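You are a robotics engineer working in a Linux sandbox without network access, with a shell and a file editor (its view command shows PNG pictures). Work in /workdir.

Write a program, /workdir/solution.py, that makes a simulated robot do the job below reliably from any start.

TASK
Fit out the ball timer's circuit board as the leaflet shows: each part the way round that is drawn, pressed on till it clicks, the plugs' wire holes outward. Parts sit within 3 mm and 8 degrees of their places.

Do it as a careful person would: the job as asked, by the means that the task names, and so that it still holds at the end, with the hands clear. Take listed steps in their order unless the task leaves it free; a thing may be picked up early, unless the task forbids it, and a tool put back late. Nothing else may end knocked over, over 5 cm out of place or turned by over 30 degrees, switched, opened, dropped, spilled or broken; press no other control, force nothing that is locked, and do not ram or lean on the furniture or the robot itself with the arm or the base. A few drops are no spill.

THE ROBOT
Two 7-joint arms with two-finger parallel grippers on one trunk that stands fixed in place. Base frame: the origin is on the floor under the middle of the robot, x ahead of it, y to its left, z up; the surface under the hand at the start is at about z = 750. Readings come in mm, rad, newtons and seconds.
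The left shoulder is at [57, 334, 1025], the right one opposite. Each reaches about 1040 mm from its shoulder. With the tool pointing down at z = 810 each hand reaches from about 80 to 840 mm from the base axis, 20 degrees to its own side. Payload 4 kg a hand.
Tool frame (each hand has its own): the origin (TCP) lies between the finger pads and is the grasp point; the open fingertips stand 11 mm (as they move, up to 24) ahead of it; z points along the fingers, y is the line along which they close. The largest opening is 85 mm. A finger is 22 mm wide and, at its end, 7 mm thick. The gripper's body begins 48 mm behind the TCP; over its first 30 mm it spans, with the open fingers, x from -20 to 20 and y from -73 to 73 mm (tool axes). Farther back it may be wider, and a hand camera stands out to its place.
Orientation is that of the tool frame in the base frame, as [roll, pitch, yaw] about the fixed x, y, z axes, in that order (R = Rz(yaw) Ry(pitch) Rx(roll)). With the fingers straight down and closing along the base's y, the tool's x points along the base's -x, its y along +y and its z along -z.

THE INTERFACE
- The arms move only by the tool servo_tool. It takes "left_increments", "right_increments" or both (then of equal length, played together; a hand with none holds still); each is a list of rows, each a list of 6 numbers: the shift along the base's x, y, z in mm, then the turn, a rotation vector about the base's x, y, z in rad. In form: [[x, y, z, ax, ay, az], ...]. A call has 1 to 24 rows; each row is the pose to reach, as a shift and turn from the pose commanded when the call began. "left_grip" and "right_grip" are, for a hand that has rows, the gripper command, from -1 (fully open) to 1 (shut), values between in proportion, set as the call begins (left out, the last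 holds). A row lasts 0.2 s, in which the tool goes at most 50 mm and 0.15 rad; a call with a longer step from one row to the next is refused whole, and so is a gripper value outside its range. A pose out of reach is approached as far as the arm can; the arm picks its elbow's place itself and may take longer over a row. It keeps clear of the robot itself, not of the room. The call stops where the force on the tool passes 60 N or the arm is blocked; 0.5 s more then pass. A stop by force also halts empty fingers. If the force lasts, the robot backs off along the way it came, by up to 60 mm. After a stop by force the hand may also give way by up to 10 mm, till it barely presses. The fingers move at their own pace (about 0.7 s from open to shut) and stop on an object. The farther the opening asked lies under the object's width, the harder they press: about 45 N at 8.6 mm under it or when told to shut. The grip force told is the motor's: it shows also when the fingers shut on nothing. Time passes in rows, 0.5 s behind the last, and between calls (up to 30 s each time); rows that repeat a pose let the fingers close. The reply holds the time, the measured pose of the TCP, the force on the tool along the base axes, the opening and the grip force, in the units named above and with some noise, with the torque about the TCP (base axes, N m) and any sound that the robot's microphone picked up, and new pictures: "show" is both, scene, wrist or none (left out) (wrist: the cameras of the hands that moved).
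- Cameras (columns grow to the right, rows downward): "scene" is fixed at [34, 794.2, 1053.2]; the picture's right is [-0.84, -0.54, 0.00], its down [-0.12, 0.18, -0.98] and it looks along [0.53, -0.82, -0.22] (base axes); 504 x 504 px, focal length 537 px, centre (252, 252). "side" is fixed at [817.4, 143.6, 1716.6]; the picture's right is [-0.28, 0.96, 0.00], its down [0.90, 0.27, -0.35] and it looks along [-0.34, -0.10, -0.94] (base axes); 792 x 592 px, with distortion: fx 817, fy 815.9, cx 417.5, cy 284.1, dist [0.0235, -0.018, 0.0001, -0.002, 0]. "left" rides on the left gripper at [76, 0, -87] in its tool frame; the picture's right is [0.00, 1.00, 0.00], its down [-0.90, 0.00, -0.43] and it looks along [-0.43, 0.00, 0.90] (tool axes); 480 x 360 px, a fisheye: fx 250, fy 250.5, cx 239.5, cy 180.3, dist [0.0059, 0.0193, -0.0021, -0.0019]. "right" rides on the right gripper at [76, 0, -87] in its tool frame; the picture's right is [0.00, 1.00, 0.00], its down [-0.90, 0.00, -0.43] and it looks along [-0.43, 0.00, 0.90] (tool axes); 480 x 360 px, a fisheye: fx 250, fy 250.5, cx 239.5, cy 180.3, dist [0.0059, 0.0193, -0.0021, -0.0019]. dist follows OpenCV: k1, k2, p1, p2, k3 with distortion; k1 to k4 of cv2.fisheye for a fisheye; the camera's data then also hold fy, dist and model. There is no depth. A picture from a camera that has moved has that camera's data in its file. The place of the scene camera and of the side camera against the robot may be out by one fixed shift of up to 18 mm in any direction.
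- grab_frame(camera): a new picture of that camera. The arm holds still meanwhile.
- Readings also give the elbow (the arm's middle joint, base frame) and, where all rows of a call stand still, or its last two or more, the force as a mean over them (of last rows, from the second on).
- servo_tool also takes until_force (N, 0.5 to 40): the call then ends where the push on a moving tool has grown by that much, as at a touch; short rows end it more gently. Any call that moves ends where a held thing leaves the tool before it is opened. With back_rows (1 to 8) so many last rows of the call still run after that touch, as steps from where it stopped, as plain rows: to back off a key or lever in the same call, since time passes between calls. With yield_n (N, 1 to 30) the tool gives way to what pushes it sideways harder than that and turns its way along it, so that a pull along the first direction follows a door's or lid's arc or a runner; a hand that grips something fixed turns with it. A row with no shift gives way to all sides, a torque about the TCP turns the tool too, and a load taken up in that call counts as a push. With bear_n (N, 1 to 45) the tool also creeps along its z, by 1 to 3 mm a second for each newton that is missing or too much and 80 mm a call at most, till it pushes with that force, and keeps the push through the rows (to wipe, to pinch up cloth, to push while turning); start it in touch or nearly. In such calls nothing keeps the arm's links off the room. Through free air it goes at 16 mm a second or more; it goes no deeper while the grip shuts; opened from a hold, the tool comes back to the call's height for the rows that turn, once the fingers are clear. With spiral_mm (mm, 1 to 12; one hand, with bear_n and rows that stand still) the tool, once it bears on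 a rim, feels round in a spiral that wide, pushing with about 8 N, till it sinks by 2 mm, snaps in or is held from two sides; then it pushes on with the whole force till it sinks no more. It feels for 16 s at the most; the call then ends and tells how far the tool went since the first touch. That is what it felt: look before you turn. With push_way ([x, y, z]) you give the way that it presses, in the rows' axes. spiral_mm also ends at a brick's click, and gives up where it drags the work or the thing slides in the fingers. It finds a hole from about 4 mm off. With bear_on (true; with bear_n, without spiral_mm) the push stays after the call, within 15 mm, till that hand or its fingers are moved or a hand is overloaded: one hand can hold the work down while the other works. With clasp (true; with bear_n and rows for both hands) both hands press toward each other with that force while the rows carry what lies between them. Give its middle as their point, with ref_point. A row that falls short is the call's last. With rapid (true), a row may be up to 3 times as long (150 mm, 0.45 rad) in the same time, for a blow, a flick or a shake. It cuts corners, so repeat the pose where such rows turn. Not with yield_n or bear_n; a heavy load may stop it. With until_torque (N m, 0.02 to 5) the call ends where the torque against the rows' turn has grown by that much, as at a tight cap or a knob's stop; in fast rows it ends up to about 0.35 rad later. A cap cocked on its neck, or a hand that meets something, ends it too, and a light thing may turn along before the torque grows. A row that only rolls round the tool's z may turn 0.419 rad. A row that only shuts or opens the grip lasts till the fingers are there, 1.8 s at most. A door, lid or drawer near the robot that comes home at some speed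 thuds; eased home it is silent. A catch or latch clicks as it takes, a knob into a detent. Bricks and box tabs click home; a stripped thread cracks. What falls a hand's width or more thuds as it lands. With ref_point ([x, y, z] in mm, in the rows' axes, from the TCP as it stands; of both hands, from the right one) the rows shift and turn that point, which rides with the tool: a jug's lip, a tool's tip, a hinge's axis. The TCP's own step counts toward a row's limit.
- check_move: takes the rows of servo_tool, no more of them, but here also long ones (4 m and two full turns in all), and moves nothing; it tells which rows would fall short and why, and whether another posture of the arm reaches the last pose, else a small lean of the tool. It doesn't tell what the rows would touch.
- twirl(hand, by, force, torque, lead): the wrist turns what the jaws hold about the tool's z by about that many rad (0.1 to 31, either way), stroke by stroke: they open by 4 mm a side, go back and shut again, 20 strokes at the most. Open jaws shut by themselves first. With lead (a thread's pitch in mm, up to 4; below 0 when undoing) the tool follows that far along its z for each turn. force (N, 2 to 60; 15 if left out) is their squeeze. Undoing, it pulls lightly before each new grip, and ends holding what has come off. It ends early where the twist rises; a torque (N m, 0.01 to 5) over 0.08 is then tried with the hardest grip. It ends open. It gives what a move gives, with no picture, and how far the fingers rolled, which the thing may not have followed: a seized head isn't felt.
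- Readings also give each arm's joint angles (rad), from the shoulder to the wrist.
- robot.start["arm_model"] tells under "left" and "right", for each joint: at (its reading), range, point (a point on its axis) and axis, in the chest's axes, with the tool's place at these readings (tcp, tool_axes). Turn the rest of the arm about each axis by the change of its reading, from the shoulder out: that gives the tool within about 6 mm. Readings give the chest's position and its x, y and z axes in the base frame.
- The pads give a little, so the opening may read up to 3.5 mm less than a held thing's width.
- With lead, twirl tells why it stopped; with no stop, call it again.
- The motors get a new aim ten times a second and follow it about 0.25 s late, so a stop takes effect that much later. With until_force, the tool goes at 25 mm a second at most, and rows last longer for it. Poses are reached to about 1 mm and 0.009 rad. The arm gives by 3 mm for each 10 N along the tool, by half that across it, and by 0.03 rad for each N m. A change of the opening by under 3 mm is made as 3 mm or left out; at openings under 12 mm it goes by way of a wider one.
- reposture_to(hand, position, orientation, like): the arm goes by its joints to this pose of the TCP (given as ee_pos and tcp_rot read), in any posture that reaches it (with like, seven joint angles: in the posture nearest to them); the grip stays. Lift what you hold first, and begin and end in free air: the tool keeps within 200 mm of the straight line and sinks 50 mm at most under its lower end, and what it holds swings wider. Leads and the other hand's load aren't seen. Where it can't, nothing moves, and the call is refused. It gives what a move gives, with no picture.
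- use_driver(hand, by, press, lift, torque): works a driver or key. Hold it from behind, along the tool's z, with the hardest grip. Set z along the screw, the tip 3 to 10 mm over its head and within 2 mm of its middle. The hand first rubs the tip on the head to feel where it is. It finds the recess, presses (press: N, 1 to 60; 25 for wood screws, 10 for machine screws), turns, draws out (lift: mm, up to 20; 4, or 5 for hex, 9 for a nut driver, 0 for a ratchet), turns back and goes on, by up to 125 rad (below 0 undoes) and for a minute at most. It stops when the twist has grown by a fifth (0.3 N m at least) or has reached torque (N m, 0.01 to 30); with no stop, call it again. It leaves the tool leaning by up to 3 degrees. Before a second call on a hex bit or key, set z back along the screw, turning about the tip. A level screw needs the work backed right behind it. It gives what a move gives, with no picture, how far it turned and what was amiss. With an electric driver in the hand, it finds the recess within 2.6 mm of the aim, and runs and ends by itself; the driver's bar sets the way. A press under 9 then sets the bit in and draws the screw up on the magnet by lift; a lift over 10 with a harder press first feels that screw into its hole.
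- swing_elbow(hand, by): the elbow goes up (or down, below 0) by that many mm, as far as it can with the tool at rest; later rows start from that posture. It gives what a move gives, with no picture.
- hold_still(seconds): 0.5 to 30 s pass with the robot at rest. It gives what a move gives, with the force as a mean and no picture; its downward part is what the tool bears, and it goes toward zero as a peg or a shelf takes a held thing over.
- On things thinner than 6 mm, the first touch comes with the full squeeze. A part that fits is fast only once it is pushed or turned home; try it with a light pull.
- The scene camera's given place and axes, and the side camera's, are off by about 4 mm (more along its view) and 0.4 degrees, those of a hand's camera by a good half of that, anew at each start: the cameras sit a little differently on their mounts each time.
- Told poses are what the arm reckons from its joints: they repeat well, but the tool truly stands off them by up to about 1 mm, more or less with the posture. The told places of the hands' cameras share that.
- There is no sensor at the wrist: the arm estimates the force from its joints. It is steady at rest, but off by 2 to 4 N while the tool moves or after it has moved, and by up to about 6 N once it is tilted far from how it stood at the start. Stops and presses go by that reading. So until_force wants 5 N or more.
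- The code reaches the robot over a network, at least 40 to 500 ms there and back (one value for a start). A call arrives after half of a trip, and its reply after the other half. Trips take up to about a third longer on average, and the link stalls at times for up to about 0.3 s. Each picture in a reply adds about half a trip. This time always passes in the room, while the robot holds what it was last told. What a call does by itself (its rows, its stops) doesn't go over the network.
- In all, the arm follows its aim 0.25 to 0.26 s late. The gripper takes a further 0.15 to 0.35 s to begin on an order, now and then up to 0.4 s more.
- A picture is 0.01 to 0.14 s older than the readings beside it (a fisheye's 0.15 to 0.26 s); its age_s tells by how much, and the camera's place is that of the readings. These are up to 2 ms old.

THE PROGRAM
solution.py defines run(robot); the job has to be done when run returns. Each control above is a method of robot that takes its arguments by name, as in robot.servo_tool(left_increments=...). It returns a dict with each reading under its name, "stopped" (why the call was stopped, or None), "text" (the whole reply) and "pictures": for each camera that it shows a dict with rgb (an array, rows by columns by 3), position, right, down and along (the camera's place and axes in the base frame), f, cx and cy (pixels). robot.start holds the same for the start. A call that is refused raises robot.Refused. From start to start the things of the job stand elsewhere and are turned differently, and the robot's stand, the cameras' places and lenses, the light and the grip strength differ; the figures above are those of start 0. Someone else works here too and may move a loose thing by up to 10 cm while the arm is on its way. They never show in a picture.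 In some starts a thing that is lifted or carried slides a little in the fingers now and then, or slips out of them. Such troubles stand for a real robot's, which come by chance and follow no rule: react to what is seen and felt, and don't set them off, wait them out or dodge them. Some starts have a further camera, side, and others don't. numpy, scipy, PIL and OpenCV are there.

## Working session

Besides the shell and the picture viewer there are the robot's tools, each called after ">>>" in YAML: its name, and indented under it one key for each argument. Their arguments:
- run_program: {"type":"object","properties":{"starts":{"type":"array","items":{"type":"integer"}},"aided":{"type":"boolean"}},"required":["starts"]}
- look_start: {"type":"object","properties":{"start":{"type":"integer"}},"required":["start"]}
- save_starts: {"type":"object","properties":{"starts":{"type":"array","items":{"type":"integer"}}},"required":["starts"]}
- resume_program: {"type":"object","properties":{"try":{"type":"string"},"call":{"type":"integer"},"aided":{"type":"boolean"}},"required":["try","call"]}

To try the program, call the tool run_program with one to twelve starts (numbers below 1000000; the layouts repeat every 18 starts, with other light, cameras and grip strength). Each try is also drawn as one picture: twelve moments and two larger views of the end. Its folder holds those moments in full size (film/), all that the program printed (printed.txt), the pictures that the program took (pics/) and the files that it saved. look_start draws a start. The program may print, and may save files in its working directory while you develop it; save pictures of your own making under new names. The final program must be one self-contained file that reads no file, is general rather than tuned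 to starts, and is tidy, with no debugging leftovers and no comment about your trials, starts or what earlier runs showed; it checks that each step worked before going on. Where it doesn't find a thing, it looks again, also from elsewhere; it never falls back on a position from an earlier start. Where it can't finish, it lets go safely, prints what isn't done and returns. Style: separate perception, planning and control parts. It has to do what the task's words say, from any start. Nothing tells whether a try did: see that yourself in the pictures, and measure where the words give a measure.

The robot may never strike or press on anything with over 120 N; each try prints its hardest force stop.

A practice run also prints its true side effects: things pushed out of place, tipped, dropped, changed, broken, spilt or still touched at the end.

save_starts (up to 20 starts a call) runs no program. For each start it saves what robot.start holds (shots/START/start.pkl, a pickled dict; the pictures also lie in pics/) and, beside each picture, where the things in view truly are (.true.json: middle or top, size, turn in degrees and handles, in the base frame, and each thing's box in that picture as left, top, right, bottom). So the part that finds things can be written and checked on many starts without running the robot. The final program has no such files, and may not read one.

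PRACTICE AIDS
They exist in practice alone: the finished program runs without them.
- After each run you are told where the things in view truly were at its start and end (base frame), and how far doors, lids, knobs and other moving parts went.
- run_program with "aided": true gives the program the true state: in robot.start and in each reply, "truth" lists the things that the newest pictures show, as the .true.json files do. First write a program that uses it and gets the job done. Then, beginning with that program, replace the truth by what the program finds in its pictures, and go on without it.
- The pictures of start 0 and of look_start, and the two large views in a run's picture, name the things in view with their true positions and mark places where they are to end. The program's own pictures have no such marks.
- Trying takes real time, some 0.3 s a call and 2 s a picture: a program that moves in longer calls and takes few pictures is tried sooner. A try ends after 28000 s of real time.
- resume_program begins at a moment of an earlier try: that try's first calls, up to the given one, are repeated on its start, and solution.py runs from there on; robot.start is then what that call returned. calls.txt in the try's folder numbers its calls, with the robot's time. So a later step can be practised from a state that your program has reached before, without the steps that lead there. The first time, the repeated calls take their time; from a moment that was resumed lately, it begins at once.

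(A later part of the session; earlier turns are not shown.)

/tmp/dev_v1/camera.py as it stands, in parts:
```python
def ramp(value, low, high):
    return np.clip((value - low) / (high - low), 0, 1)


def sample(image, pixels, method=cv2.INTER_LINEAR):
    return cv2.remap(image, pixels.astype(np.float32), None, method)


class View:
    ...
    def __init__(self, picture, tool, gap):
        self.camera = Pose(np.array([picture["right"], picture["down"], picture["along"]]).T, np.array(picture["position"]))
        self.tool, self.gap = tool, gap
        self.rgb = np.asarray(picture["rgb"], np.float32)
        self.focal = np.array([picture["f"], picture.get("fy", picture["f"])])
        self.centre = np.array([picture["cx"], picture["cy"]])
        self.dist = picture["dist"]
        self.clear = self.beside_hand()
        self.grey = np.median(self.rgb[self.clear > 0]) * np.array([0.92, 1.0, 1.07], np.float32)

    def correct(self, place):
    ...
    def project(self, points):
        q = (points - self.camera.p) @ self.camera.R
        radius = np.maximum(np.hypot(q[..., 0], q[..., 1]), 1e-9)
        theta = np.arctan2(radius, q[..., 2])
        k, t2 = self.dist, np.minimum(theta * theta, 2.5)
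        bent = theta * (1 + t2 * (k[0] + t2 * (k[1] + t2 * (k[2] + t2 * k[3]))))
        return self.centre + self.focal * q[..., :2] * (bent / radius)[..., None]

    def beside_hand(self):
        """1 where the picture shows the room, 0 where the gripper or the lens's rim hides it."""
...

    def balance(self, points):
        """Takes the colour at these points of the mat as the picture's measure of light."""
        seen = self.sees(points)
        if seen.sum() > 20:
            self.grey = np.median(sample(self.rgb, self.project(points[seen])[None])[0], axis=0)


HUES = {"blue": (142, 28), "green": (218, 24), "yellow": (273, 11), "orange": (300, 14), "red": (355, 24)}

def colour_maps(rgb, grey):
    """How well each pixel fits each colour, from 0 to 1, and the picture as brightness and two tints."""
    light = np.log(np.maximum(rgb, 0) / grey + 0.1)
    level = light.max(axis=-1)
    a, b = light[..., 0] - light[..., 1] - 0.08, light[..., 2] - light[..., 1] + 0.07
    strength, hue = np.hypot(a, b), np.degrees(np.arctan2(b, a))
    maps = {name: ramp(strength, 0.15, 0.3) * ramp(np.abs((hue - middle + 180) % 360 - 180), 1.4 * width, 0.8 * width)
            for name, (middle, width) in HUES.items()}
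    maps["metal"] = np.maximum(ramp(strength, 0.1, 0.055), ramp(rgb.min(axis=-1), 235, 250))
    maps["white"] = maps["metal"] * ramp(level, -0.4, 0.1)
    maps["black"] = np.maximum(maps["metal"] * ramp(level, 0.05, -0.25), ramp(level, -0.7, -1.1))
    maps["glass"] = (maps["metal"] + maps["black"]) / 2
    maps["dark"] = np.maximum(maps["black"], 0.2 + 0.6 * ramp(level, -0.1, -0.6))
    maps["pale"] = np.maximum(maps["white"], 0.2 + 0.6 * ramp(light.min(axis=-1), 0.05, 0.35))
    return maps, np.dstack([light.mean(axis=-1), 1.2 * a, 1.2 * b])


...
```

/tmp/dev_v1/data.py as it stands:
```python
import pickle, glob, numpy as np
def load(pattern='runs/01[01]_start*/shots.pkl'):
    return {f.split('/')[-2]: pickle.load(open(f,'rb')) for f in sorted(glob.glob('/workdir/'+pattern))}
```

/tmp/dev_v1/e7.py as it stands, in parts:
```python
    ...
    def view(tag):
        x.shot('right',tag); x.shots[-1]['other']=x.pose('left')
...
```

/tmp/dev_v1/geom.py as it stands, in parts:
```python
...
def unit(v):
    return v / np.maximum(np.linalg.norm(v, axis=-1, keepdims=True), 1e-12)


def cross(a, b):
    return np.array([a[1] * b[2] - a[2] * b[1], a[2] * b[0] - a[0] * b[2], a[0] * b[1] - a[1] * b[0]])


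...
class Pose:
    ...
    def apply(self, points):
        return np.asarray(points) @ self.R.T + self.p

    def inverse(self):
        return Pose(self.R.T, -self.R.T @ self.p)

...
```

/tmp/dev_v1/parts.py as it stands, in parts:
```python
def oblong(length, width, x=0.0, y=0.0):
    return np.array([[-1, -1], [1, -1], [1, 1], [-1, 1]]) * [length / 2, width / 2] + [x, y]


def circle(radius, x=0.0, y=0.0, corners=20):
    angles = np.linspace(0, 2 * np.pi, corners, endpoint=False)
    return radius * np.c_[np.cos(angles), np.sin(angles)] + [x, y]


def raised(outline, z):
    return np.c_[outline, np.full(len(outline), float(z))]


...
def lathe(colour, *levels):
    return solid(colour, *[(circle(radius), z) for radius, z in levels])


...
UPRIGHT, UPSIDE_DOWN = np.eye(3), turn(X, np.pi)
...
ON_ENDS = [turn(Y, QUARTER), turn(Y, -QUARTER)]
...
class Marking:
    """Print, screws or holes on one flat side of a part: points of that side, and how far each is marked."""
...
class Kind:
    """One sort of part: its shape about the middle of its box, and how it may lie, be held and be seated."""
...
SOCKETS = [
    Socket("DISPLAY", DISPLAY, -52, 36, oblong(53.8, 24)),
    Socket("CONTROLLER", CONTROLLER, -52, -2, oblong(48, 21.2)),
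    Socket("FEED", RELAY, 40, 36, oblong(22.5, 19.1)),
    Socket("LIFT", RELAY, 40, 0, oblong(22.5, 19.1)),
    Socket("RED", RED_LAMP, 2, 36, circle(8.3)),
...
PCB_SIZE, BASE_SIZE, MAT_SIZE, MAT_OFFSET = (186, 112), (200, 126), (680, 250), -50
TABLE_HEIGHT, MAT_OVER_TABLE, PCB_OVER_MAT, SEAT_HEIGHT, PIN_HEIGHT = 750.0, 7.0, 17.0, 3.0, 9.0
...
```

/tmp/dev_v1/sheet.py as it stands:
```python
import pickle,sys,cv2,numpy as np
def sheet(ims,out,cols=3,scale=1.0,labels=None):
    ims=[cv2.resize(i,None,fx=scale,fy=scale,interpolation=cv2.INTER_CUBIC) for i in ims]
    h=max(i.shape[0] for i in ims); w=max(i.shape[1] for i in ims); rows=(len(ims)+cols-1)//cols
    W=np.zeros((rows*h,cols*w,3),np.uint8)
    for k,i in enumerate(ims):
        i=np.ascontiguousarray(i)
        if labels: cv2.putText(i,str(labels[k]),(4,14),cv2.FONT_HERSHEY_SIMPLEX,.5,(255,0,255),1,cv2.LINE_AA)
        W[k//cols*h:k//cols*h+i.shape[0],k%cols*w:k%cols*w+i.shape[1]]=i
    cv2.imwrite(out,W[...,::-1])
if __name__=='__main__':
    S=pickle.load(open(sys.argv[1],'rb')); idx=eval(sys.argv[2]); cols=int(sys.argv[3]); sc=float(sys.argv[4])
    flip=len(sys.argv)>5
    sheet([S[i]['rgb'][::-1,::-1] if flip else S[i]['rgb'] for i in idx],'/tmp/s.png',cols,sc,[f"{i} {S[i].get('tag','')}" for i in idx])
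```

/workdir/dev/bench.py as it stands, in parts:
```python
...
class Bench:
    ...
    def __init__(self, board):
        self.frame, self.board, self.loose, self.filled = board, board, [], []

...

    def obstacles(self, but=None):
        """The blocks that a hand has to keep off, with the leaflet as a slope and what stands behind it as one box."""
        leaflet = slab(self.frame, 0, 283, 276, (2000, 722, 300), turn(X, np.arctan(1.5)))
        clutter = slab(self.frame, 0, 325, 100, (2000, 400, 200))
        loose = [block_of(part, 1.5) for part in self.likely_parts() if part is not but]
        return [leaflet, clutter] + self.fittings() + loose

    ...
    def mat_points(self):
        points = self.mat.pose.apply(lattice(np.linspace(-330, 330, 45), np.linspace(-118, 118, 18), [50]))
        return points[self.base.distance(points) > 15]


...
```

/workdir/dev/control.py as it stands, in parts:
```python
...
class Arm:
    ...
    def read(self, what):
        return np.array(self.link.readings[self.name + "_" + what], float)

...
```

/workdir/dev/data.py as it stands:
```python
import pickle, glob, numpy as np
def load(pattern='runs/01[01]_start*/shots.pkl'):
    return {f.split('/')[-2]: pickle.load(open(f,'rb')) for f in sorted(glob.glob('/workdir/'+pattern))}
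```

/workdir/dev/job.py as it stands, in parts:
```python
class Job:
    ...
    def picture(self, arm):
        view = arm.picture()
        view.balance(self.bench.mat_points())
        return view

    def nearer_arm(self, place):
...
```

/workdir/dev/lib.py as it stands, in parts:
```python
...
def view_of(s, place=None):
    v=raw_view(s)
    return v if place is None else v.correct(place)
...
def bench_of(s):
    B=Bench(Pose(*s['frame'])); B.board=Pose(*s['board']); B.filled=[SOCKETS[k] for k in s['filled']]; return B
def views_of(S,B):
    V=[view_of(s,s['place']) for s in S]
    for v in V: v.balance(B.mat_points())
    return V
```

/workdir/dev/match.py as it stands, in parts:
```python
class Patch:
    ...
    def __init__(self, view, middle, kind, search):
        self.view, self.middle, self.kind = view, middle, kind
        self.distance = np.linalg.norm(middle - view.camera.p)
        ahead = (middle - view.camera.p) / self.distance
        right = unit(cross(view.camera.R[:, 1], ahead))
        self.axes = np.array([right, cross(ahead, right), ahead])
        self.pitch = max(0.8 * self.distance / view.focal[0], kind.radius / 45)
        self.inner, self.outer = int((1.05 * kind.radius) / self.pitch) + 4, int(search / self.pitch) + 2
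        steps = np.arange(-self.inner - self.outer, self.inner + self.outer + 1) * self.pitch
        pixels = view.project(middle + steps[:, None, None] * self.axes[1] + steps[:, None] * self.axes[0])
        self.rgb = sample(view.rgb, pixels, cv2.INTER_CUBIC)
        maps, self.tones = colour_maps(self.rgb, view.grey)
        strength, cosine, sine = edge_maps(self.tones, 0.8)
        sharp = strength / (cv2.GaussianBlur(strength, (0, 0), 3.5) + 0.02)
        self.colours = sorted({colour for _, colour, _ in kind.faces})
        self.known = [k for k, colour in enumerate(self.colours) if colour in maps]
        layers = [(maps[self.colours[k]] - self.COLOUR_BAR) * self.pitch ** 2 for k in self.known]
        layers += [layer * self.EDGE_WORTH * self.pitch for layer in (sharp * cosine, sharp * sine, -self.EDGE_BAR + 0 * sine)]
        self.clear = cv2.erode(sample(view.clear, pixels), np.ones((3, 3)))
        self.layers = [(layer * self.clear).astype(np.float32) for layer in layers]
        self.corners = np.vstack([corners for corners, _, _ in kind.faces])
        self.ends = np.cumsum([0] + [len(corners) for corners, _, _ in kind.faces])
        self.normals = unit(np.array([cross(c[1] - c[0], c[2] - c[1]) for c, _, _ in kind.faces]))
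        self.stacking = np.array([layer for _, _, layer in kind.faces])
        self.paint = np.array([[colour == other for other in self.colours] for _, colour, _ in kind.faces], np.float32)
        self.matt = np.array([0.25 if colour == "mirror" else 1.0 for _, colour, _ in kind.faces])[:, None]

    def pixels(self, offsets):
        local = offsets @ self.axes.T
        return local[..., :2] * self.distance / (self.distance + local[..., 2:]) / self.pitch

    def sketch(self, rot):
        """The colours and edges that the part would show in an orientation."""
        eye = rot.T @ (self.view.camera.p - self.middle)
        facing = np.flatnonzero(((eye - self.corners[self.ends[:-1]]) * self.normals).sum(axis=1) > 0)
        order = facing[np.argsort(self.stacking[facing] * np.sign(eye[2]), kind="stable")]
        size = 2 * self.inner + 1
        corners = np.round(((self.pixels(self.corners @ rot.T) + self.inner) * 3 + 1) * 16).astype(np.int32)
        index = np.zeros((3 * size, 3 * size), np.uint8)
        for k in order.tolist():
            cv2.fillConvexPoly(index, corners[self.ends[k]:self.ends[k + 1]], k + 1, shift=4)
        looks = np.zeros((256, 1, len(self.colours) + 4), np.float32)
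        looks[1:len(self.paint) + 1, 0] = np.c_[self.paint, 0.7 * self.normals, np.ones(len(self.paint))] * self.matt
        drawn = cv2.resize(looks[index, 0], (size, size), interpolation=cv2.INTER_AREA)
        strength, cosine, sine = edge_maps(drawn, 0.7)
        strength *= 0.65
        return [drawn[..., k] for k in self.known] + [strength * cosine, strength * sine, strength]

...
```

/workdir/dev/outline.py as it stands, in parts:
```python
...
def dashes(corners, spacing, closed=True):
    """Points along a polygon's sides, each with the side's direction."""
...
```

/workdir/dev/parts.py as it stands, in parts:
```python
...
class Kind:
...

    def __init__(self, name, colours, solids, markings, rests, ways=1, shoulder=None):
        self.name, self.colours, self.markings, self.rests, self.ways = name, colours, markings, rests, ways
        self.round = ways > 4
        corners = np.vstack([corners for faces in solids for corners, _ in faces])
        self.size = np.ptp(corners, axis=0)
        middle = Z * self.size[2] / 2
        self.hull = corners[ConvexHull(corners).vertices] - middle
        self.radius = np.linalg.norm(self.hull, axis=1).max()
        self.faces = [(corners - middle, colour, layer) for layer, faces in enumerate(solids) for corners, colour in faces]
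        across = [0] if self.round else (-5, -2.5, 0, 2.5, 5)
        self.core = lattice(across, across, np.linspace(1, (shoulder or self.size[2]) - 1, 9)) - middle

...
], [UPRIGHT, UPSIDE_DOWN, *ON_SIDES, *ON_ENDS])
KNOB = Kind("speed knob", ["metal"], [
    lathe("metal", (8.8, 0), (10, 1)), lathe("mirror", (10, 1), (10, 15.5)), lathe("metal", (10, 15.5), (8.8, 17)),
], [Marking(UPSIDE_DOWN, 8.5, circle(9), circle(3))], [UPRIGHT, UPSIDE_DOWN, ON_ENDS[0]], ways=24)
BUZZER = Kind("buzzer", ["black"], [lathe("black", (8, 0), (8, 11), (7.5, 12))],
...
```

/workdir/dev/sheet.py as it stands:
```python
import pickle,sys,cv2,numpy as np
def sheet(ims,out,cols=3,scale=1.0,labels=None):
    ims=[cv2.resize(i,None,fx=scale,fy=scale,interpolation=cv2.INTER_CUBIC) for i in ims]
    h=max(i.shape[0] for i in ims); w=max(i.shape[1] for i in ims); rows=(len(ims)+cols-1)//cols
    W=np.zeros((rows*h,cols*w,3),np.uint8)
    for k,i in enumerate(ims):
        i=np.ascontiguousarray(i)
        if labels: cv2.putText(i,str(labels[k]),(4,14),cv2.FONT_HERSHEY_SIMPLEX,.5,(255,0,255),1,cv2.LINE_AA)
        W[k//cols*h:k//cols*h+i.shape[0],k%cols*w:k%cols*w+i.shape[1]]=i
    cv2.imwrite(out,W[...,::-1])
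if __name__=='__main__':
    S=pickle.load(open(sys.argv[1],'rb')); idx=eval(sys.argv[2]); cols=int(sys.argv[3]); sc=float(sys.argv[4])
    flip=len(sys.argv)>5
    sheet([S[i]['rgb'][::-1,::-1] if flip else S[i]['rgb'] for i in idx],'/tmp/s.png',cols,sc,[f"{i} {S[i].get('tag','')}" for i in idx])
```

```bash
cd /workdir/runs; grep -E "==|STOP|LIES|SEARCH|NOT THERE|FAILED|PLAN NONE|home|TOP|plan|end real" 021_start28/log.txt | cut -c1-150 | sed 's/   */ /g; s/ cover.*//; s/servo_tool stopped in//; s/; the commanded.*//' | awk '{printf "%s%s", $0, (length($0)<45?" | ":"\n")}' | head -c 11000
```

```text
54 == DISPLAY | 76 plan c32 L seat lean 20>20 w50+16 cost 1.1
123 LIES [-70 -21.5 9.8] tilt 7 #15 | 138 plan c66 L seat lean 20>20 w50+16 cost 1.2
173 home c83 False z [6.1 6.1 5.0 5.0] Fz 6 13 4 3 side 3 tilt 8 xy [-2.3 0.2] rot 0.5
184 home c90 False z [6.4 6.4 6.3] Fz 5 11 3 side 2 tilt 8 xy [-1.7 0.1] rot 0.2
200 home c100 True z [5.2 4.0 2.0 0.4 0.5 0.5] Fz 4 10 14 21 4 2 side 2 tilt 8 xy [0.8 -0.6] rot 0.7
202 == CONTROLLER | 210 plan c108 L seat lean 10>10 w45+16 cost 0.7
258 LIES [-52 -14.5 10.1] tilt 27 #26 | 274 plan c144 L stage lean -24>0 w45+16 cost 1.2
321 plan c166 L seat lean 10>10 w45+16 cost 0.7
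360 home c184 True z [4.0 2.3 -0.5 -0.5 -0.5] Fz 4 12 17 5 3 side 5 tilt 3 xy [0.1 0.2] rot 1.1
363 == FEED | 381 plan c194 R seat lean 20>20 w19+16 cost 0.7
419 LIES [61 -18.4 8.0] tilt 0 #40 | 435 plan c229 R seat lean -40>-40 w15+16 cost 1.4
476 home c246 True z [4.3 3.0 -1.7 -1.6] Fz 6 12 14 3 side 4 tilt 1 xy [-0.6 -0.4] rot 0.3
479 == LIFT | 490 plan c254 R seat lean -10>-10 w19+16 cost 0.5
538 LIES [23.8 -16.9 8.8] tilt 0 #51 | 564 plan c292 R seat lean 30>30 w19+16 cost 1.0
598 home c310 True z [5.4 4.2 -1.0 -0.8] Fz 6 12 14 3 side 3 tilt 1 xy [-0.4 -0.2] rot 0.6
600 == RED | 622 plan c322 L stage lean 58>-33 w13+16 cost 2.2
665 plan c343 L seat lean 20>20 w13+16 cost 0.9
708 LIES [-1.2 12.9 5.2] tilt 104 #65 | 724 NOT THERE [782 -10.2 784] 1.00 | 733 plan c386 L stage lean 20>20 w21+8 cost 4.4
772 plan c408 R stage lean 58>-33 w13+16 cost 2.4
842 plan c437 R seat lean -20>-20 w13+16 cost 1.0
877 home c456 True z [6.2 3.2 1.0 1.2 1.3] Fz 5 11 18 4 3 side 3 tilt 6 xy [-1.2 0.8] rot 1.2
880 == GREEN | 890 plan c464 L stage lean 58>-33 w13+16 cost 2.3
949 plan c491 L seat lean -20>-20 w13+16 cost 0.9
994 LIES [-19.4 -18.2 5.7] tilt 104 #87 | 1018 NOT THERE [752 9.3 783] 1.00 | 1026 PLAN NONE | 1026 SEARCH | 1086 PLAN NONE | 1086 SEARCH | 1140 PLAN NONE | 1140 SEARCH | 1193 PLAN NONE | 1193 FAILED GREEN | 1193 == SPEED | 1214 plan c635 L seat lean 10>10 w20+16 cost 0.4
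1234 STOP c644  row 14 (left hand): the held thing left the tool
1246 NOT THERE [643 141 766] 1.00 | 1295 plan c672 L seat lean 10>10 w20+16 cost 0.4
1330 home c689 False z [5.5 5.4 3.3] Fz 7 13 0 side 3 tilt 90 xy [-2.1 1.2] rot 0.2
1348 home c700 False z [0.6 -0.2 -0.2 -0.3 -0.5 -1.9 -0.1] Fz 5 10 17 22 28 3 1 side 3 tilt 90 xy [-8.0 2.4] rot 0.2
1366 STOP c711  row 5 (left hand): the arm was blocked
1366 TOP c711 False z [-10.8 -10.9 -11.0 -11.1 -10.8] Fz 7 18 25 34 4 side 2 tilt 90 xy [1.0 -0.3] rot 1.3
1406 plan c730 L seat lean 10>10 w20+16 cost 0.4
1442 home c749 False z [7.4 7.4 7.4 7.3] Fz 8 14 5 4 side 3 tilt 89 xy [-1.6 0.7] rot 1.0
1453 home c756 False z [7.4 7.4 7.3] Fz 7 13 4 side 4 tilt 90 xy [-1.4 0.7] rot 0.5
1464 home c763 False z [6.9 6.9 5.2] Fz 7 12 1 side 3 tilt 90 xy [-3.3 1.2] rot 0.6
1474 home c770 False z [7.4 7.3 7.4] Fz 6 13 3 side 3 tilt 90 xy [-1.2 0.9] rot 0.4
1485 home c777 False z [7.4 7.4 7.5] Fz 6 12 1 side 2 tilt 90 xy [-1.8 1.5] rot 0.3
1495 home c784 False z [7.5 7.5 7.2] Fz 6 11 2 side 1 tilt 90 xy [-1.2 0.9] rot 0.3
1506 home c791 False z [7.6 7.6 6.3] Fz 7 12 4 side 2 tilt 90 xy [-2.6 0.8] rot 0.4
1507 SEAT FAILED gap 16.8 | 1577 plan c823 R seat lean 10>10 w20+16 cost 0.4
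1608 home c839 False z [5.7 5.7 5.6] Fz 7 14 4 side 1 tilt 90 xy [-1.0 -0.7] rot 0.3
1619 home c846 False z [5.4 5.5 5.5] Fz 9 15 6 side 2 tilt 90 xy [-1.1 -0.1] rot 0.4
1630 home c853 False z [5.6 5.6 5.6] Fz 10 16 7 side 2 tilt 90 xy [-0.3 -0.5] rot 0.8
1641 home c860 False z [5.5 5.5 5.7] Fz 8 15 5 side 2 tilt 90 xy [-0.9 -1.3] rot 0.7
1652 home c867 False z [5.4 5.4 5.5] Fz 9 14 5 side 1 tilt 90 xy [-0.8 -0.3] rot 0.6
1663 home c874 False z [5.4 5.4 5.4] Fz 8 14 4 side 2 tilt 90 xy [-1.3 -0.6] rot 0.6
1674 home c881 False z [5.7 5.6 5.7] Fz 7 14 4 side 3 tilt 90 xy [-1.2 -1.2] rot 0.5
1675 SEAT FAILED gap 19.2 | 1718 plan c904 R seat lean 10>10 w20+16 cost 0.4
1749 home c920 False z [5.8 5.8 5.7] Fz 11 17 6 side 2 tilt 89 xy [-0.5 -0.6] rot 0.4
1760 home c927 False z [5.6 5.6 5.5] Fz 9 15 5 side 2 tilt 89 xy [-0.3 -1.1] rot 0.4
1771 home c934 False z [5.5 5.5 5.2] Fz 8 15 5 side 2 tilt 90 xy [-1.3 -1.1] rot 0.2
1782 home c941 False z [5.6 5.7 5.5] Fz 9 15 5 side 2 tilt 89 xy [-0.8 -0.3] rot 0.4
1792 home c948 False z [5.8 5.8 5.6] Fz 7 14 5 side 1 tilt 90 xy [-0.4 -1.1] rot 0.4
1805 home c956 False z [5.9 5.9 5.1 5.6] Fz 7 14 4 3 side 2 tilt 90 xy [-2.3 -1.5] rot 0.3
1816 home c963 False z [5.6 5.6 5.6] Fz 8 13 5 side 3 tilt 90 xy [0.1 -0.2] rot 0.5
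1817 SEAT FAILED gap 16.8 | 1878 plan c992 R seat lean 10>10 w20+16 cost 0.4
1911 home c1009 False z [4.5 4.5 4.5 4.7] Fz 9 14 7 5 side 2 tilt 90 xy [-1.7 -1.6] rot 0.3
1922 home c1016 False z [4.6 4.6 4.6] Fz 8 15 4 side 3 tilt 89 xy [-0.7 -1.3] rot 0.3
1932 home c1023 False z [4.6 4.6 4.8] Fz 8 14 5 side 2 tilt 89 xy [-1.2 -1.4] rot 0.2
1944 home c1030 False z [4.5 4.5 4.5] Fz 10 16 7 side 2 tilt 89 xy [-0.7 -0.8] rot 0.2
1955 home c1037 False z [4.5 4.5 4.5] Fz 7 12 3 side 3 tilt 89 xy [-1.2 -0.8] rot 0.2
1966 home c1044 False z [4.7 4.7 4.8] Fz 8 14 6 side 3 tilt 89 xy [-0.7 -0.7] rot 0.6
1977 home c1051 False z [4.6 4.6 4.4] Fz 8 14 3 side 2 tilt 89 xy [-0.2 -1.0] rot 0.3
1978 SEAT FAILED gap 19.2 | 2026 plan c1076 R seat lean -10>-10 w20+16 cost 0.4
2039 PICK FAILED gap 85.2 | 2051 NOT THERE [606 10.1 765] 0.39 | 2067 NOT THERE [556 66 757] 0.20 | 2067 SEARCH | 2178 plan c1145 L seat lean 10>10 w20+16 cost 0.4
2195 PICK FAILED gap 36.4 | 2245 plan c1174 L seat lean 10>10 w20+16 cost 0.4
2277 home c1191 False z [6.2 6.2 6.3] Fz 6 13 4 side 2 tilt 90 xy [-0.6 -0.1] rot 0.1
2288 home c1198 False z [6.3 6.3 6.4] Fz 5 12 1 side 2 tilt 91 xy [-2.0 1.2] rot 0.4
2298 home c1205 False z [5.6 5.5 5.0] Fz 5 11 1 side 2 tilt 90 xy [-2.9 0.9] rot 0.1
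2310 home c1212 False z [6.2 6.2 6.4] Fz 6 12 3 side 3 tilt 90 xy [-1.8 0.8] rot 0.4
2321 home c1219 False z [6.3 6.3 6.2] Fz 7 13 4 side 4 tilt 90 xy [-1.6 -0.2] rot 0.5
2332 home c1226 False z [6.4 6.4 5.7] Fz 5 13 3 side 3 tilt 90 xy [-1.7 0.9] rot 0.4
2343 home c1233 False z [6.3 6.3 6.2] Fz 6 14 4 side 3 tilt 90 xy [-0.8 -0.4] rot 0.5
2344 SEAT FAILED gap 16.8 | 2403 plan c1261 R seat lean 10>10 w20+16 cost 0.4
2435 home c1278 False z [6.4 6.4 6.5] Fz 8 14 3 side 2 tilt 89 xy [-1.7 -1.2] rot 0.4
2445 home c1285 False z [6.4 6.4 6.3] Fz 9 15 5 side 2 tilt 89 xy [-1.0 -0.4] rot 0.2
2456 home c1292 False z [6.5 6.5 6.5] Fz 9 16 5 side 3 tilt 89 xy [-0.2 -0.1] rot 0.9
2468 home c1299 False z [6.4 6.5 7.0] Fz 7 14 4 side 2 tilt 89 xy [-1.1 -0.7] rot 0.3
2478 home c1306 False z [6.4 6.4 6.5] Fz 9 15 4 side 3 tilt 89 xy [-1.5 -0.2] rot 0.3
2489 home c1313 False z [6.4 6.4 6.4] Fz 8 15 5 side 2 tilt 89 xy [-0.3 -0.9] rot 0.8
2500 home c1320 False z [6.3 6.3 6.5] Fz 10 15 6 side 3 tilt 89 xy [-0.8 -1.0] rot 0.9
2501 SEAT FAILED gap 19.2 | 2517 FAILED SPEED | 2517 == BUZZER | 2542 plan c1341 L seat lean 10>10 w16+16 cost 0.7
2558 STOP c1349  row 5 (left hand): the held thing left the tool
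2571 plan c1357 L seat lean 10>10 w16+16 cost 0.7
2614 LIES [17.9 -41.3 7.6] tilt 73 #219 | 2651 plan c1402 L stage lean -20>49 w16+16 cost 1.6
2700 plan c1427 L seat lean 10>10 w16+16 cost 0.7
2732 home c1444 True z [4.2 -0.6 -0.6] Fz 7 11 4 side 3 tilt 2 xy [-0.0 -0.3] rot 0.4
2735 == YELLOW | 2745 plan c1452 L seat lean 10>10 w13+16 cost 0.8
2787 LIES [-49.5 -25.9 6.4] tilt 90 #235 | 2833 plan c1494 L stage lean 58>-12 w13+8 cost 2.8
2922 plan c1530 L seat lean 0>-0 w13+16 cost 0.5
2954 home c1546 True z [2.9 -2.1 -2.0] Fz 7 12 3 side 5 tilt 1 xy [-0.3 -0.3] rot 0.7
2956 == WHITE | 2965 plan c1554 L seat lean 0>0 w13+16 cost 0.7
3019 LIES [-19.4 -47.3 5.5] tilt 0 #254 | 3057 plan c1598 L seat lean -20>-20 w13+16 cost 1.9
3110 home c1619 True z [3.8 1.1 -2.1 -1.8] Fz 6 11 20 5 side 5 tilt 1 xy [0.8 1.3] rot 0.5
3114 == GATE A | 3140 plan c1632 R stage lean 0>0 w15+16 cost 1.0
3191 plan c1655 R seat lean 20>20 w15+16 cost 0.8
3228 LIES [170 -70 -10.6] tilt 90 #270 | 3244 NOT THERE [736 -76 784] 1.00 | 3253 plan c1695 R seat lean 20>20 w15+16 cost 0.8
3288 home c1713 True z [3.6 1.8 -1.7 -1.6] Fz 7 14 18 5 side 4 tilt 1 xy [-0.0 -0.2] rot 0.6
3291 == GATE B | 3291 SEARCH | 3396 plan c1759 R stage lean 0>0 w16+16 cost 1.9
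3503 plan c1797 R stage lean 30>-42 w16+16 cost 1.6
3571 plan c1824 R seat lean 10>10 w15+16 cost 0.5
3616 LIES [141 28.1 -10.4] tilt 90 #305 | 3638 NOT THERE [743 -76 783] 1.00 | 3676 plan c1873 R stage lean 10>10 w16+16 cost 2.1
3780 plan c1909 R stage lean 30>-42 w16+16 cost 1.6
3856 plan c1936 R seat lean 10>10 w15+16 cost 0.5
3892 home c1954 True z [4.4 2.7 -0.6 -0.5] Fz 10 14 21 6 side 4 tilt 1 xy [-0.7 -0.5] rot 1.0
3895 == GREEN | 3895 SEARCH | 3959 plan c1991 L stage lean -10>-10 w13+8 cost 3.6
4012 plan c2016 L stage lean 58>-33 w13+16 cost 2.3
4067 plan c2041 L seat lean -20>-20 w13+16 cost 0.9
4101 home c2058 True z [3.4 -1.8 -1.7] Fz 6 13 5 side 4 tilt 4 xy [-0.3 0.2] rot 0.6
4104 == SPEED | 4115 plan c2066 L seat lean 10>10 w20+16 cost 0.4
4151 home c2084 False z [5.1 5.1 5.0] Fz 6 14 4 side 4 tilt 90 xy [-0.6 0.3] rot 0.4
4162 home c2091 False z [5.0 4.9 5.4] Fz 4 10 1 side 3 tilt 90 xy [-1.1 0.8] rot 0.1
4173 home c2098 False z [5.0 5.0 5.1] Fz 6 13 3 side 3 tilt 90 xy [-0.5 0.2] rot 0.4
4183 home c2105 False z [5.0 5.0 5.1] Fz 6 12 2 side 3 tilt 90 xy [-1.3 0.8] rot 0.3
4194 home c2112 False z [4.9 4.9 4.9] Fz 7 12 3 side 4 tilt 90 xy [-0.0 0.3] rot 0.2
4207 home c2120 False z [4.9 4.9 5.0 5.0] Fz 5 11 3 0 side 2 tilt 90 xy [-1.0 0.7] rot 0.4
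4218 home c2127 False z [4.7 4.7 5.0] Fz 4 11 2 side 3 tilt 90 xy [-1.2 0.4] rot 0.3
4219 SEAT FAILED gap 19.6 | 4292 plan c2159 R seat lean -10>-10 w20+16 cost 0.4
4333 home c2179 False z [4.1 4.1 4.3] Fz 6 12 2 side 2 tilt 90 xy [-1.1 -1.5] rot 0.4
4344 home c2186 False z [4.1 4.1 4.1] Fz 6 13 4 side 2 tilt 90 xy [-1.0 -0.9] rot 0.4
4355 home c2193 False z [4.2 4.2 4.2] Fz 7 12 3 side 3 tilt 90 xy [-1.0 -0.7] rot 0.4
4366 home c2200 False z [4.2 4.2 4.3] Fz 7 14 3 side 4 tilt 90 xy [-2.0 -1.0] rot 0.3
4377 home c2207 False z [4.4 4.4 4.0] Fz 7 12 4 side 4 tilt 91 xy [-1.9 -1.0] rot 0.4
4388 home c2214 False z [4.1 4.2 4.2] Fz 8 13 3 side 4 tilt 90 xy [-1.3 -0.2] rot 0.2
4399 home c2221 False z [4.4 4.4 4.3] Fz 6 12 1 side 2 tilt 90 xy [-1.2 -1.0] rot 0.5
4400 SEAT FAILED gap 19.2 | 4455 plan c2247 R seat lean 10>10 w20+16 cost 0.4
4473 STOP c2256  row 6 (right hand): the held thing left the tool
4502 plan c2271 R seat lean 10>10 w20+16 cost 0.4
4539 home c2291 False z [3.8 3.8 3.8 3.8 3.8 3.2 3.1] Fz 6 12 18 25 30 5 2 side 2 tilt 91 xy [-3.8 -2.0] rot 0.1
4557 STOP c2302  row 5 (right hand): the arm was blocked
4557 TOP c2302 False z [-11.3 -11.4 -11.5 -11.8 -11.5] Fz 10 20 27 34 4 side 3 tilt 0 xy [1.2 -0.3] rot 2.4
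4567 NOT THERE [703 5.8 784] 1.00 | 4567 SEARCH | 4637 plan c2348 L seat lean 10>10 w20+16 cost 0.4
4679 home c2367 False z [5.8 5.8 5.7] Fz 6 12 3 side 3 tilt 90 xy [-1.9 0.7] rot 0.3
4690 home c2374 False z [5.8 5.8 5.9] Fz 6 12 3 side 4 tilt 90 x
```

```bash
cd /workdir/runs; awk '$1>=1193 && $1<=2520' 021_start28/log.txt | grep -E "ident" | awk '{print $3,$4,$6,$8,$10,$11,$12,$13}' | tr '\n' '|' | cut -c1-1500; cat > /tmp/crop.py <<'E'
import sys; sys.path.insert(0,'/workdir/dev')
from lib import *
S=pickle.load(open(sys.argv[1],'rb')); name=sys.argv[2]; idx=eval(sys.argv[3]); half=int(sys.argv[4]) if len(sys.argv)>4 else 30
ims=[];lab=[]
for k in idx:
    s=S[k]; v=view_of(s,s['place'])
    T=[t for t in s['truth'] if t['name']==name]
    if not T: continue
    t=min(T,key=lambda t:np.linalg.norm(np.array(t['centre'])-v.camera.p))
    c=v.project(np.array(t['centre'],float))
    ims.append(cv2.getRectSubPix(np.ascontiguousarray(s['rgb']),(2*half,2*half),tuple(map(float,c)))); lab.append(f"{k} t{t['tilt']} y{t['yaw']:.0f}")
sheet(ims,'/tmp/v.png',6,200/2/half,lab)
E
python3 /tmp/crop.py 021_start28/shots.pkl 'speed knob' 'range(116,140)'
```

```text
#127 n2 0.70 53 [1.2 -0.2 -0.6] t104/104|#129 n2 0.81 25 [0.7 -0.7 0.9] t0/0|#134 n2 0.55 13 [-0.1 -0.5 -1.3] t0/90|#134 n2 0.55 13 [0.1 -0.5 -1.1] t0/90|#135 n3 0.49 12 [-0.4 -0.2 -2.1] t0/90|#136 n4 0.48 16 [-0.9 -0.2 -1.1] t0/90|#137 n5 0.45 18 [-0.6 -0.2 -0.8] t0/90|#141 n2 0.37 13 [0.0 0.2 1.2] t0/90|#141 n2 0.37 13 [-0.2 0.5 1.5] t0/90|#142 n3 0.39 13 [-0.2 0.2 -0.7] t0/90|#143 n4 0.38 15 [-1.0 0.0 0.5] t0/90|#143 n4 0.38 15 [-0.8 0.0 -0.2] t0/90|#148 n2 0.54 12 [1.3 -0.6 -0.3] t0/90|#148 n2 0.53 12 [1.3 -0.6 -0.6] t0/90|#149 n3 0.52 14 [1.1 -0.6 -1.6] t0/90|#150 n4 0.48 16 [0.6 -0.6 -1.1] t0/90|#151 n5 0.46 17 [0.8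 -0.4 -1.1] t0/90|#156 n2 0.47 15 [0.3 -1.5 -2.3] t0/90|#156 n2 0.46 16 [0.3 -2.0 -2.3] t0/90|#157 n3 0.42 16 [0.8 -0.2 -0.3] t0/90|#157 n3 0.40 16 [0.8 -0.5 -0.3] t0/90|#158 n4 0.37 19 [0.6 -2.5 -2.3] t0/90|#163 n2 0.47 13 [0.8 -1.7 -0.8] t0/90|#163 n2 0.47 13 [0.8 -1.7 -1.1] t0/90|#164 n3 0.45 15 [0.6 -1.4 -1.8] t0/90|#165 n4 0.43 16 [0.1 -1.4 -1.1] t0/90|#166 n5 0.42 18 [0.3 -1.4 -0.8] t0/90|#171 n2 0.46 15 [1.3 -0.4 -2.3] t0/90|#172 n3 0.41 15 [1.6 0.6 -2.3] t0/90|#173 n4 0.39 18 [1.3 -0.9 -2.3] t0/90|#190 n2 0.43 13 [0.3 0.6 -1.1] t0/90|#190 n2 0.44 12 [0.3 0.4 -0.6] t0/90|#191 n3 0.43 13 [0.0 0.6 -2.1] t0/90|#192 n4 0.43 16 [-0.5 0.4 -0.6] t0/90|#193 n5 0.41 17 [-0.2 0.4 -0.3] t0/90|#196 n2 0.53 13 [0.5 -0.6 -1.1] t0/90|#196 n2 0.52 14 [0.3 -0.6 -1.1] t0/90|#197 n3 0.49 14 [0.3 -0.6 -2.1] t0/90|#198 n4 0.46 17 [0.0 -0.6 -0.6] t0/90|#199 n5 0.43 17 [-0.2
```

View /tmp/v.png

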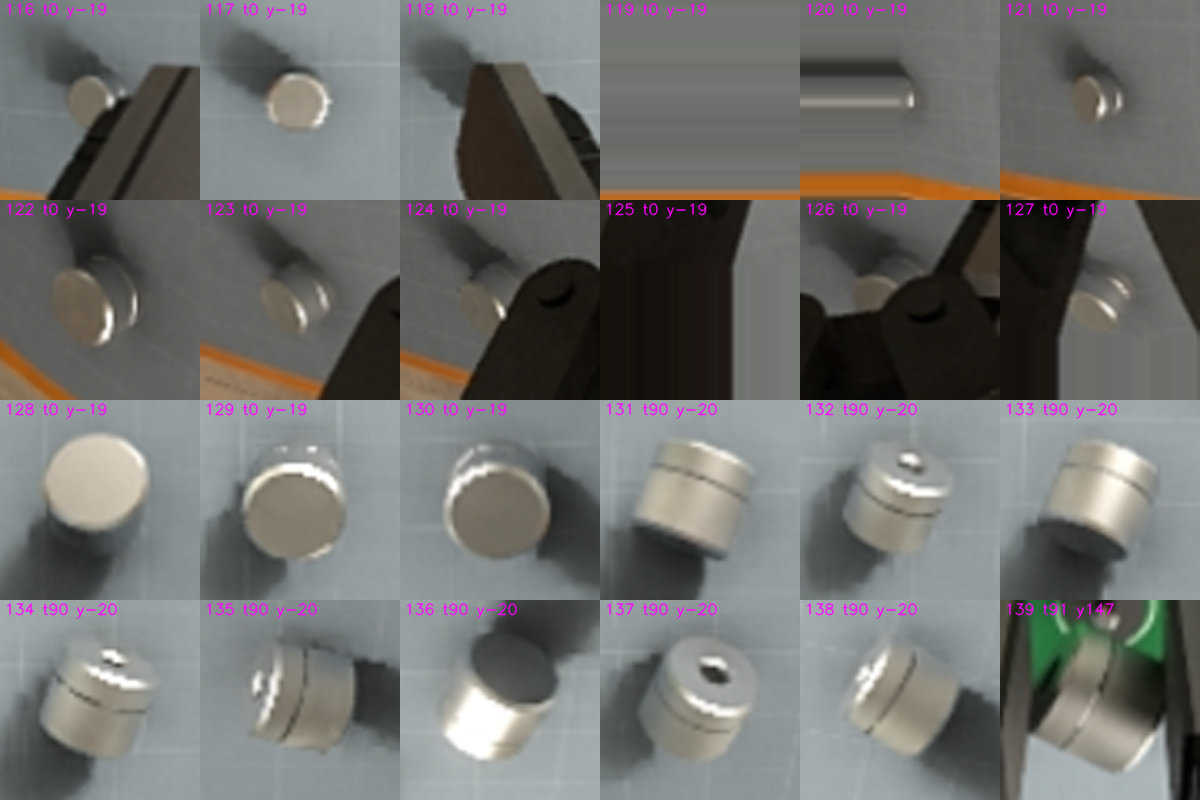

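```bash
cd /workdir/dev; rm -rf /tmp/dev_v2; mkdir /tmp/dev_v2; cp *.py /tmp/dev_v2; python3 - <<'E'
def sub(f,a,b,n=1):
    s=open(f).read(); assert s.count(a)>=1,(f,a); open(f,'w').write(s.replace(a,b))
sub('parts.py','''    def __init__(self, name, colours, solids, markings, rests, ways=1, shoulder=None):
        self.name, self.colours, self.markings, self.rests, self.ways = name, colours, markings, rests, ways
        self.round = ways > 4
''','''    def __init__(self, name, colours, solids, markings, rests, ways=1, shoulder=None):
        self.name, self.colours, self.markings, self.rests, self.ways = name, colours, markings, rests, ways
        self.round, self.shiny = ways > 4, colours == ["metal"]
''')
sub('parts.py','''KNOB = Kind("speed knob", ["metal"], [
    lathe("metal", (8.8, 0), (10, 1)), lathe("mirror", (10, 1), (10, 15.5)), lathe("metal", (10, 15.5), (8.8, 17)),
], [Marking(UPSIDE_DOWN, 8.5, circle(9), circle(3))], [UPRIGHT, UPSIDE_DOWN, ON_ENDS[0]], ways=24)''',
'''KNOB = Kind("speed knob", ["metal"], [lathe("metal", (8.8, 0), (10, 1), (10, 15.5), (8.8, 17))],
            [Marking(UPSIDE_DOWN, 8.5, circle(9), circle(3))], [UPRIGHT, UPSIDE_DOWN, ON_ENDS[0]], ways=24)''')
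sub('parts.py','''        self.faces = [(corners - middle, colour, layer) for layer, faces in enumerate(solids) for corners, colour in faces]
''','''        self.faces = [(corners - middle, colour, layer) for layer, faces in enumerate(solids) for corners, colour in faces]
        self.normals = unit(np.array([cross(c[1] - c[0], c[2] - c[1]) for c, _, _ in self.faces]))
''')
sub('match.py','''        self.normals = unit(np.array([cross(c[1] - c[0], c[2] - c[1]) for c, _, _ in kind.faces]))
''','')
sub('match.py','''        self.matt = np.array([0.25 if colour == "mirror" else 1.0 for _, colour, _ in kind.faces])[:, None]
''','')
sub('match.py','''        eye = rot.T @ (self.view.camera.p - self.middle)
        facing = np.flatnonzero(((eye - self.corners[self.ends[:-1]]) * self.normals).sum(axis=1) > 0)''',
'''        eye, normals = rot.T @ (self.view.camera.p - self.middle), self.kind.normals
        facing = np.flatnonzero(((eye - self.corners[self.ends[:-1]]) * normals).sum(axis=1) > 0)''')
sub('match.py','''        looks[1:len(self.paint) + 1, 0] = np.c_[self.paint, 0.7 * self.normals, np.ones(len(self.paint))] * self.matt
''','''        lit = ramp(normals @ rot[2], 0, 0.4)[:, None] if self.kind.shiny else np.ones((len(normals), 1))
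        looks[1:len(normals) + 1, 0] = np.c_[self.paint * lit, np.c_[0.7 * normals, np.ones(len(normals))] * (0.25 + 0.75 * lit)]
''')
sub('match.py','''        layers = [(maps[self.colours[k]] - self.COLOUR_BAR) * self.pitch ** 2 for k in self.known]
        layers += [layer * self.EDGE_WORTH * self.pitch for layer in (sharp * cosine, sharp * sine, -self.EDGE_BAR + 0 * sine)]
''','''        usual, lined = self.background(sample(view.backdrop, pixels, cv2.INTER_NEAREST))
        layers = [np.minimum(maps[colour] - self.COLOUR_BAR, 1 - usual(colour)) * self.pitch ** 2
                  for colour in self.colours if colour in maps]
        layers += [layer * self.EDGE_WORTH * self.pitch * (1 - lined) for layer in (sharp * cosine, sharp * sine, -self.EDGE_BAR)]
''')
sub('match.py','''    def pixels(self, offsets):''','''    def background(self, backdrop):
        """Where the board itself accounts for a colour, as a function of the colour, and where it does for edges."""
        paints, slack = backdrop[..., 0], cv2.getStructuringElement(cv2.MORPH_ELLIPSE, (2 * int(1.5 / self.pitch) + 3,) * 2)
        bare = cv2.dilate((paints == PAINTS.index("pcb")).astype(np.float32), slack)
        green = np.log(np.maximum(self.rgb[..., 1], 1))
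        vivid = ramp(green - np.percentile(green[paints == PAINTS.index("pcb")], 70), 0.15, 0.35) if bare.any() else 0

        def usual(colour):
            like = np.isin(paints, [PAINTS.index(paint) for paint in LOOKALIKES.get(colour, [colour])])
            return np.maximum(cv2.dilate(like.astype(np.float32), slack), bare * (1 - vivid) * (colour == "green"))

        return usual, cv2.morphologyEx(backdrop, cv2.MORPH_GRADIENT, slack).any(axis=-1)

    def pixels(self, offsets):''')
sub('camera.py','''        self.clear = self.beside_hand()
        self.grey =''','''        self.clear = self.beside_hand()
        self.backdrop = np.zeros((*self.clear.shape, 2), np.uint8)
        self.grey =''')
sub('camera.py','''    def balance(self, points):''','''    def expect(self, faces):
        """Draws faces that are known to be in the picture, the farthest first, by their paint and their number."""
        for number, (corners, paint) in enumerate(faces):
            outline = np.round(self.project(corners) * 16).astype(np.int32)
            cv2.fillPoly(self.backdrop, [outline], (PAINTS.index(paint), number % 256), shift=4)

    def balance(self, points):''')
sub('camera.py','''

def colour_maps(''','''DARK, LIGHT = ["black", "dark", "glass"], ["white", "pale", "metal", "pins"]
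PAINTS = ["none", "pcb", *HUES, *DARK, *LIGHT]
LOOKALIKES = {"black": DARK, "dark": DARK, "white": LIGHT, "pale": LIGHT, "metal": DARK + LIGHT, "glass": DARK + LIGHT}


def colour_maps(''')
sub('bench.py','''    def obstacles(self''','''    def faces(self, eye):
        """The (corners, paint) that the board and what is fixed on it show to an eye, the farthest first."""
        flat = [(raised(oblong(*BASE_SIZE), -PCB_OVER_MAT), "pale"), (raised(oblong(*BASE_SIZE), -1.6), "pale"),
                (raised(oblong(*PCB_SIZE), 0), "pcb")]
        flat = [(dashes(corners, 4)[:, :3], paint) for corners, paint in flat]
        flat += [(raised(socket.outline + [socket.x, socket.y], 0), "white") for socket in SOCKETS]
        flat += [(raised(socket.outline * 0.9 + [socket.x, socket.y], z), "black") for socket in SOCKETS for z in (0, SEAT_HEIGHT)]
        flat += [(raised(socket.outline * 0.3 + [socket.x, socket.y], 6), "pins") for socket in SOCKETS]
        faces = [(self.board.apply(corners), paint) for corners, paint in flat]
        for socket in sorted(self.filled, key=lambda socket: -np.linalg.norm(self.seat(socket).p - eye)):
            seat = self.seat(socket)
            faces += [(seat.apply(corners), paint) for (corners, paint, _), normal in zip(socket.kind.faces, socket.kind.normals)
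                      if (seat.inverse().apply(eye) - corners[0]) @ normal > 0]
        return faces

    def prepare(self, view):
        """Tells a picture what is known of its light and its background."""
        view.balance(self.mat_points())
        view.expect(self.faces(view.camera.p))
        return view

    def obstacles(self''')
sub('job.py','''        view = arm.picture()
        view.balance(self.bench.mat_points())
        return view
''','''        return self.bench.prepare(arm.picture())
''')
sub('lib.py','''    for v in V: v.balance(B.mat_points())''','''    for v in V: B.prepare(v)''')
E
cat > /tmp/d1.py <<'E'
import sys; sys.path.insert(0,'/workdir/dev')
from lib import *
S=pickle.load(open('/workdir/runs/021_start28/shots.pkl','rb'))
ims=[]
for k in (85,232):
    B=bench_of(S[k]); v=views_of([S[k]],B)[0]
    im=np.ascontiguousarray(S[k]['rgb']).copy()
    e=cv2.morphologyEx(v.backdrop[...,0],cv2.MORPH_GRADIENT,np.ones((2,2)))>0
    o=im.copy(); o[e]=(255,0,255); ims+=[im,o]
sheet(ims,'/tmp/v.png',2,1.5)
E
python3 /tmp/d1.py
```

```text
(no output)
```

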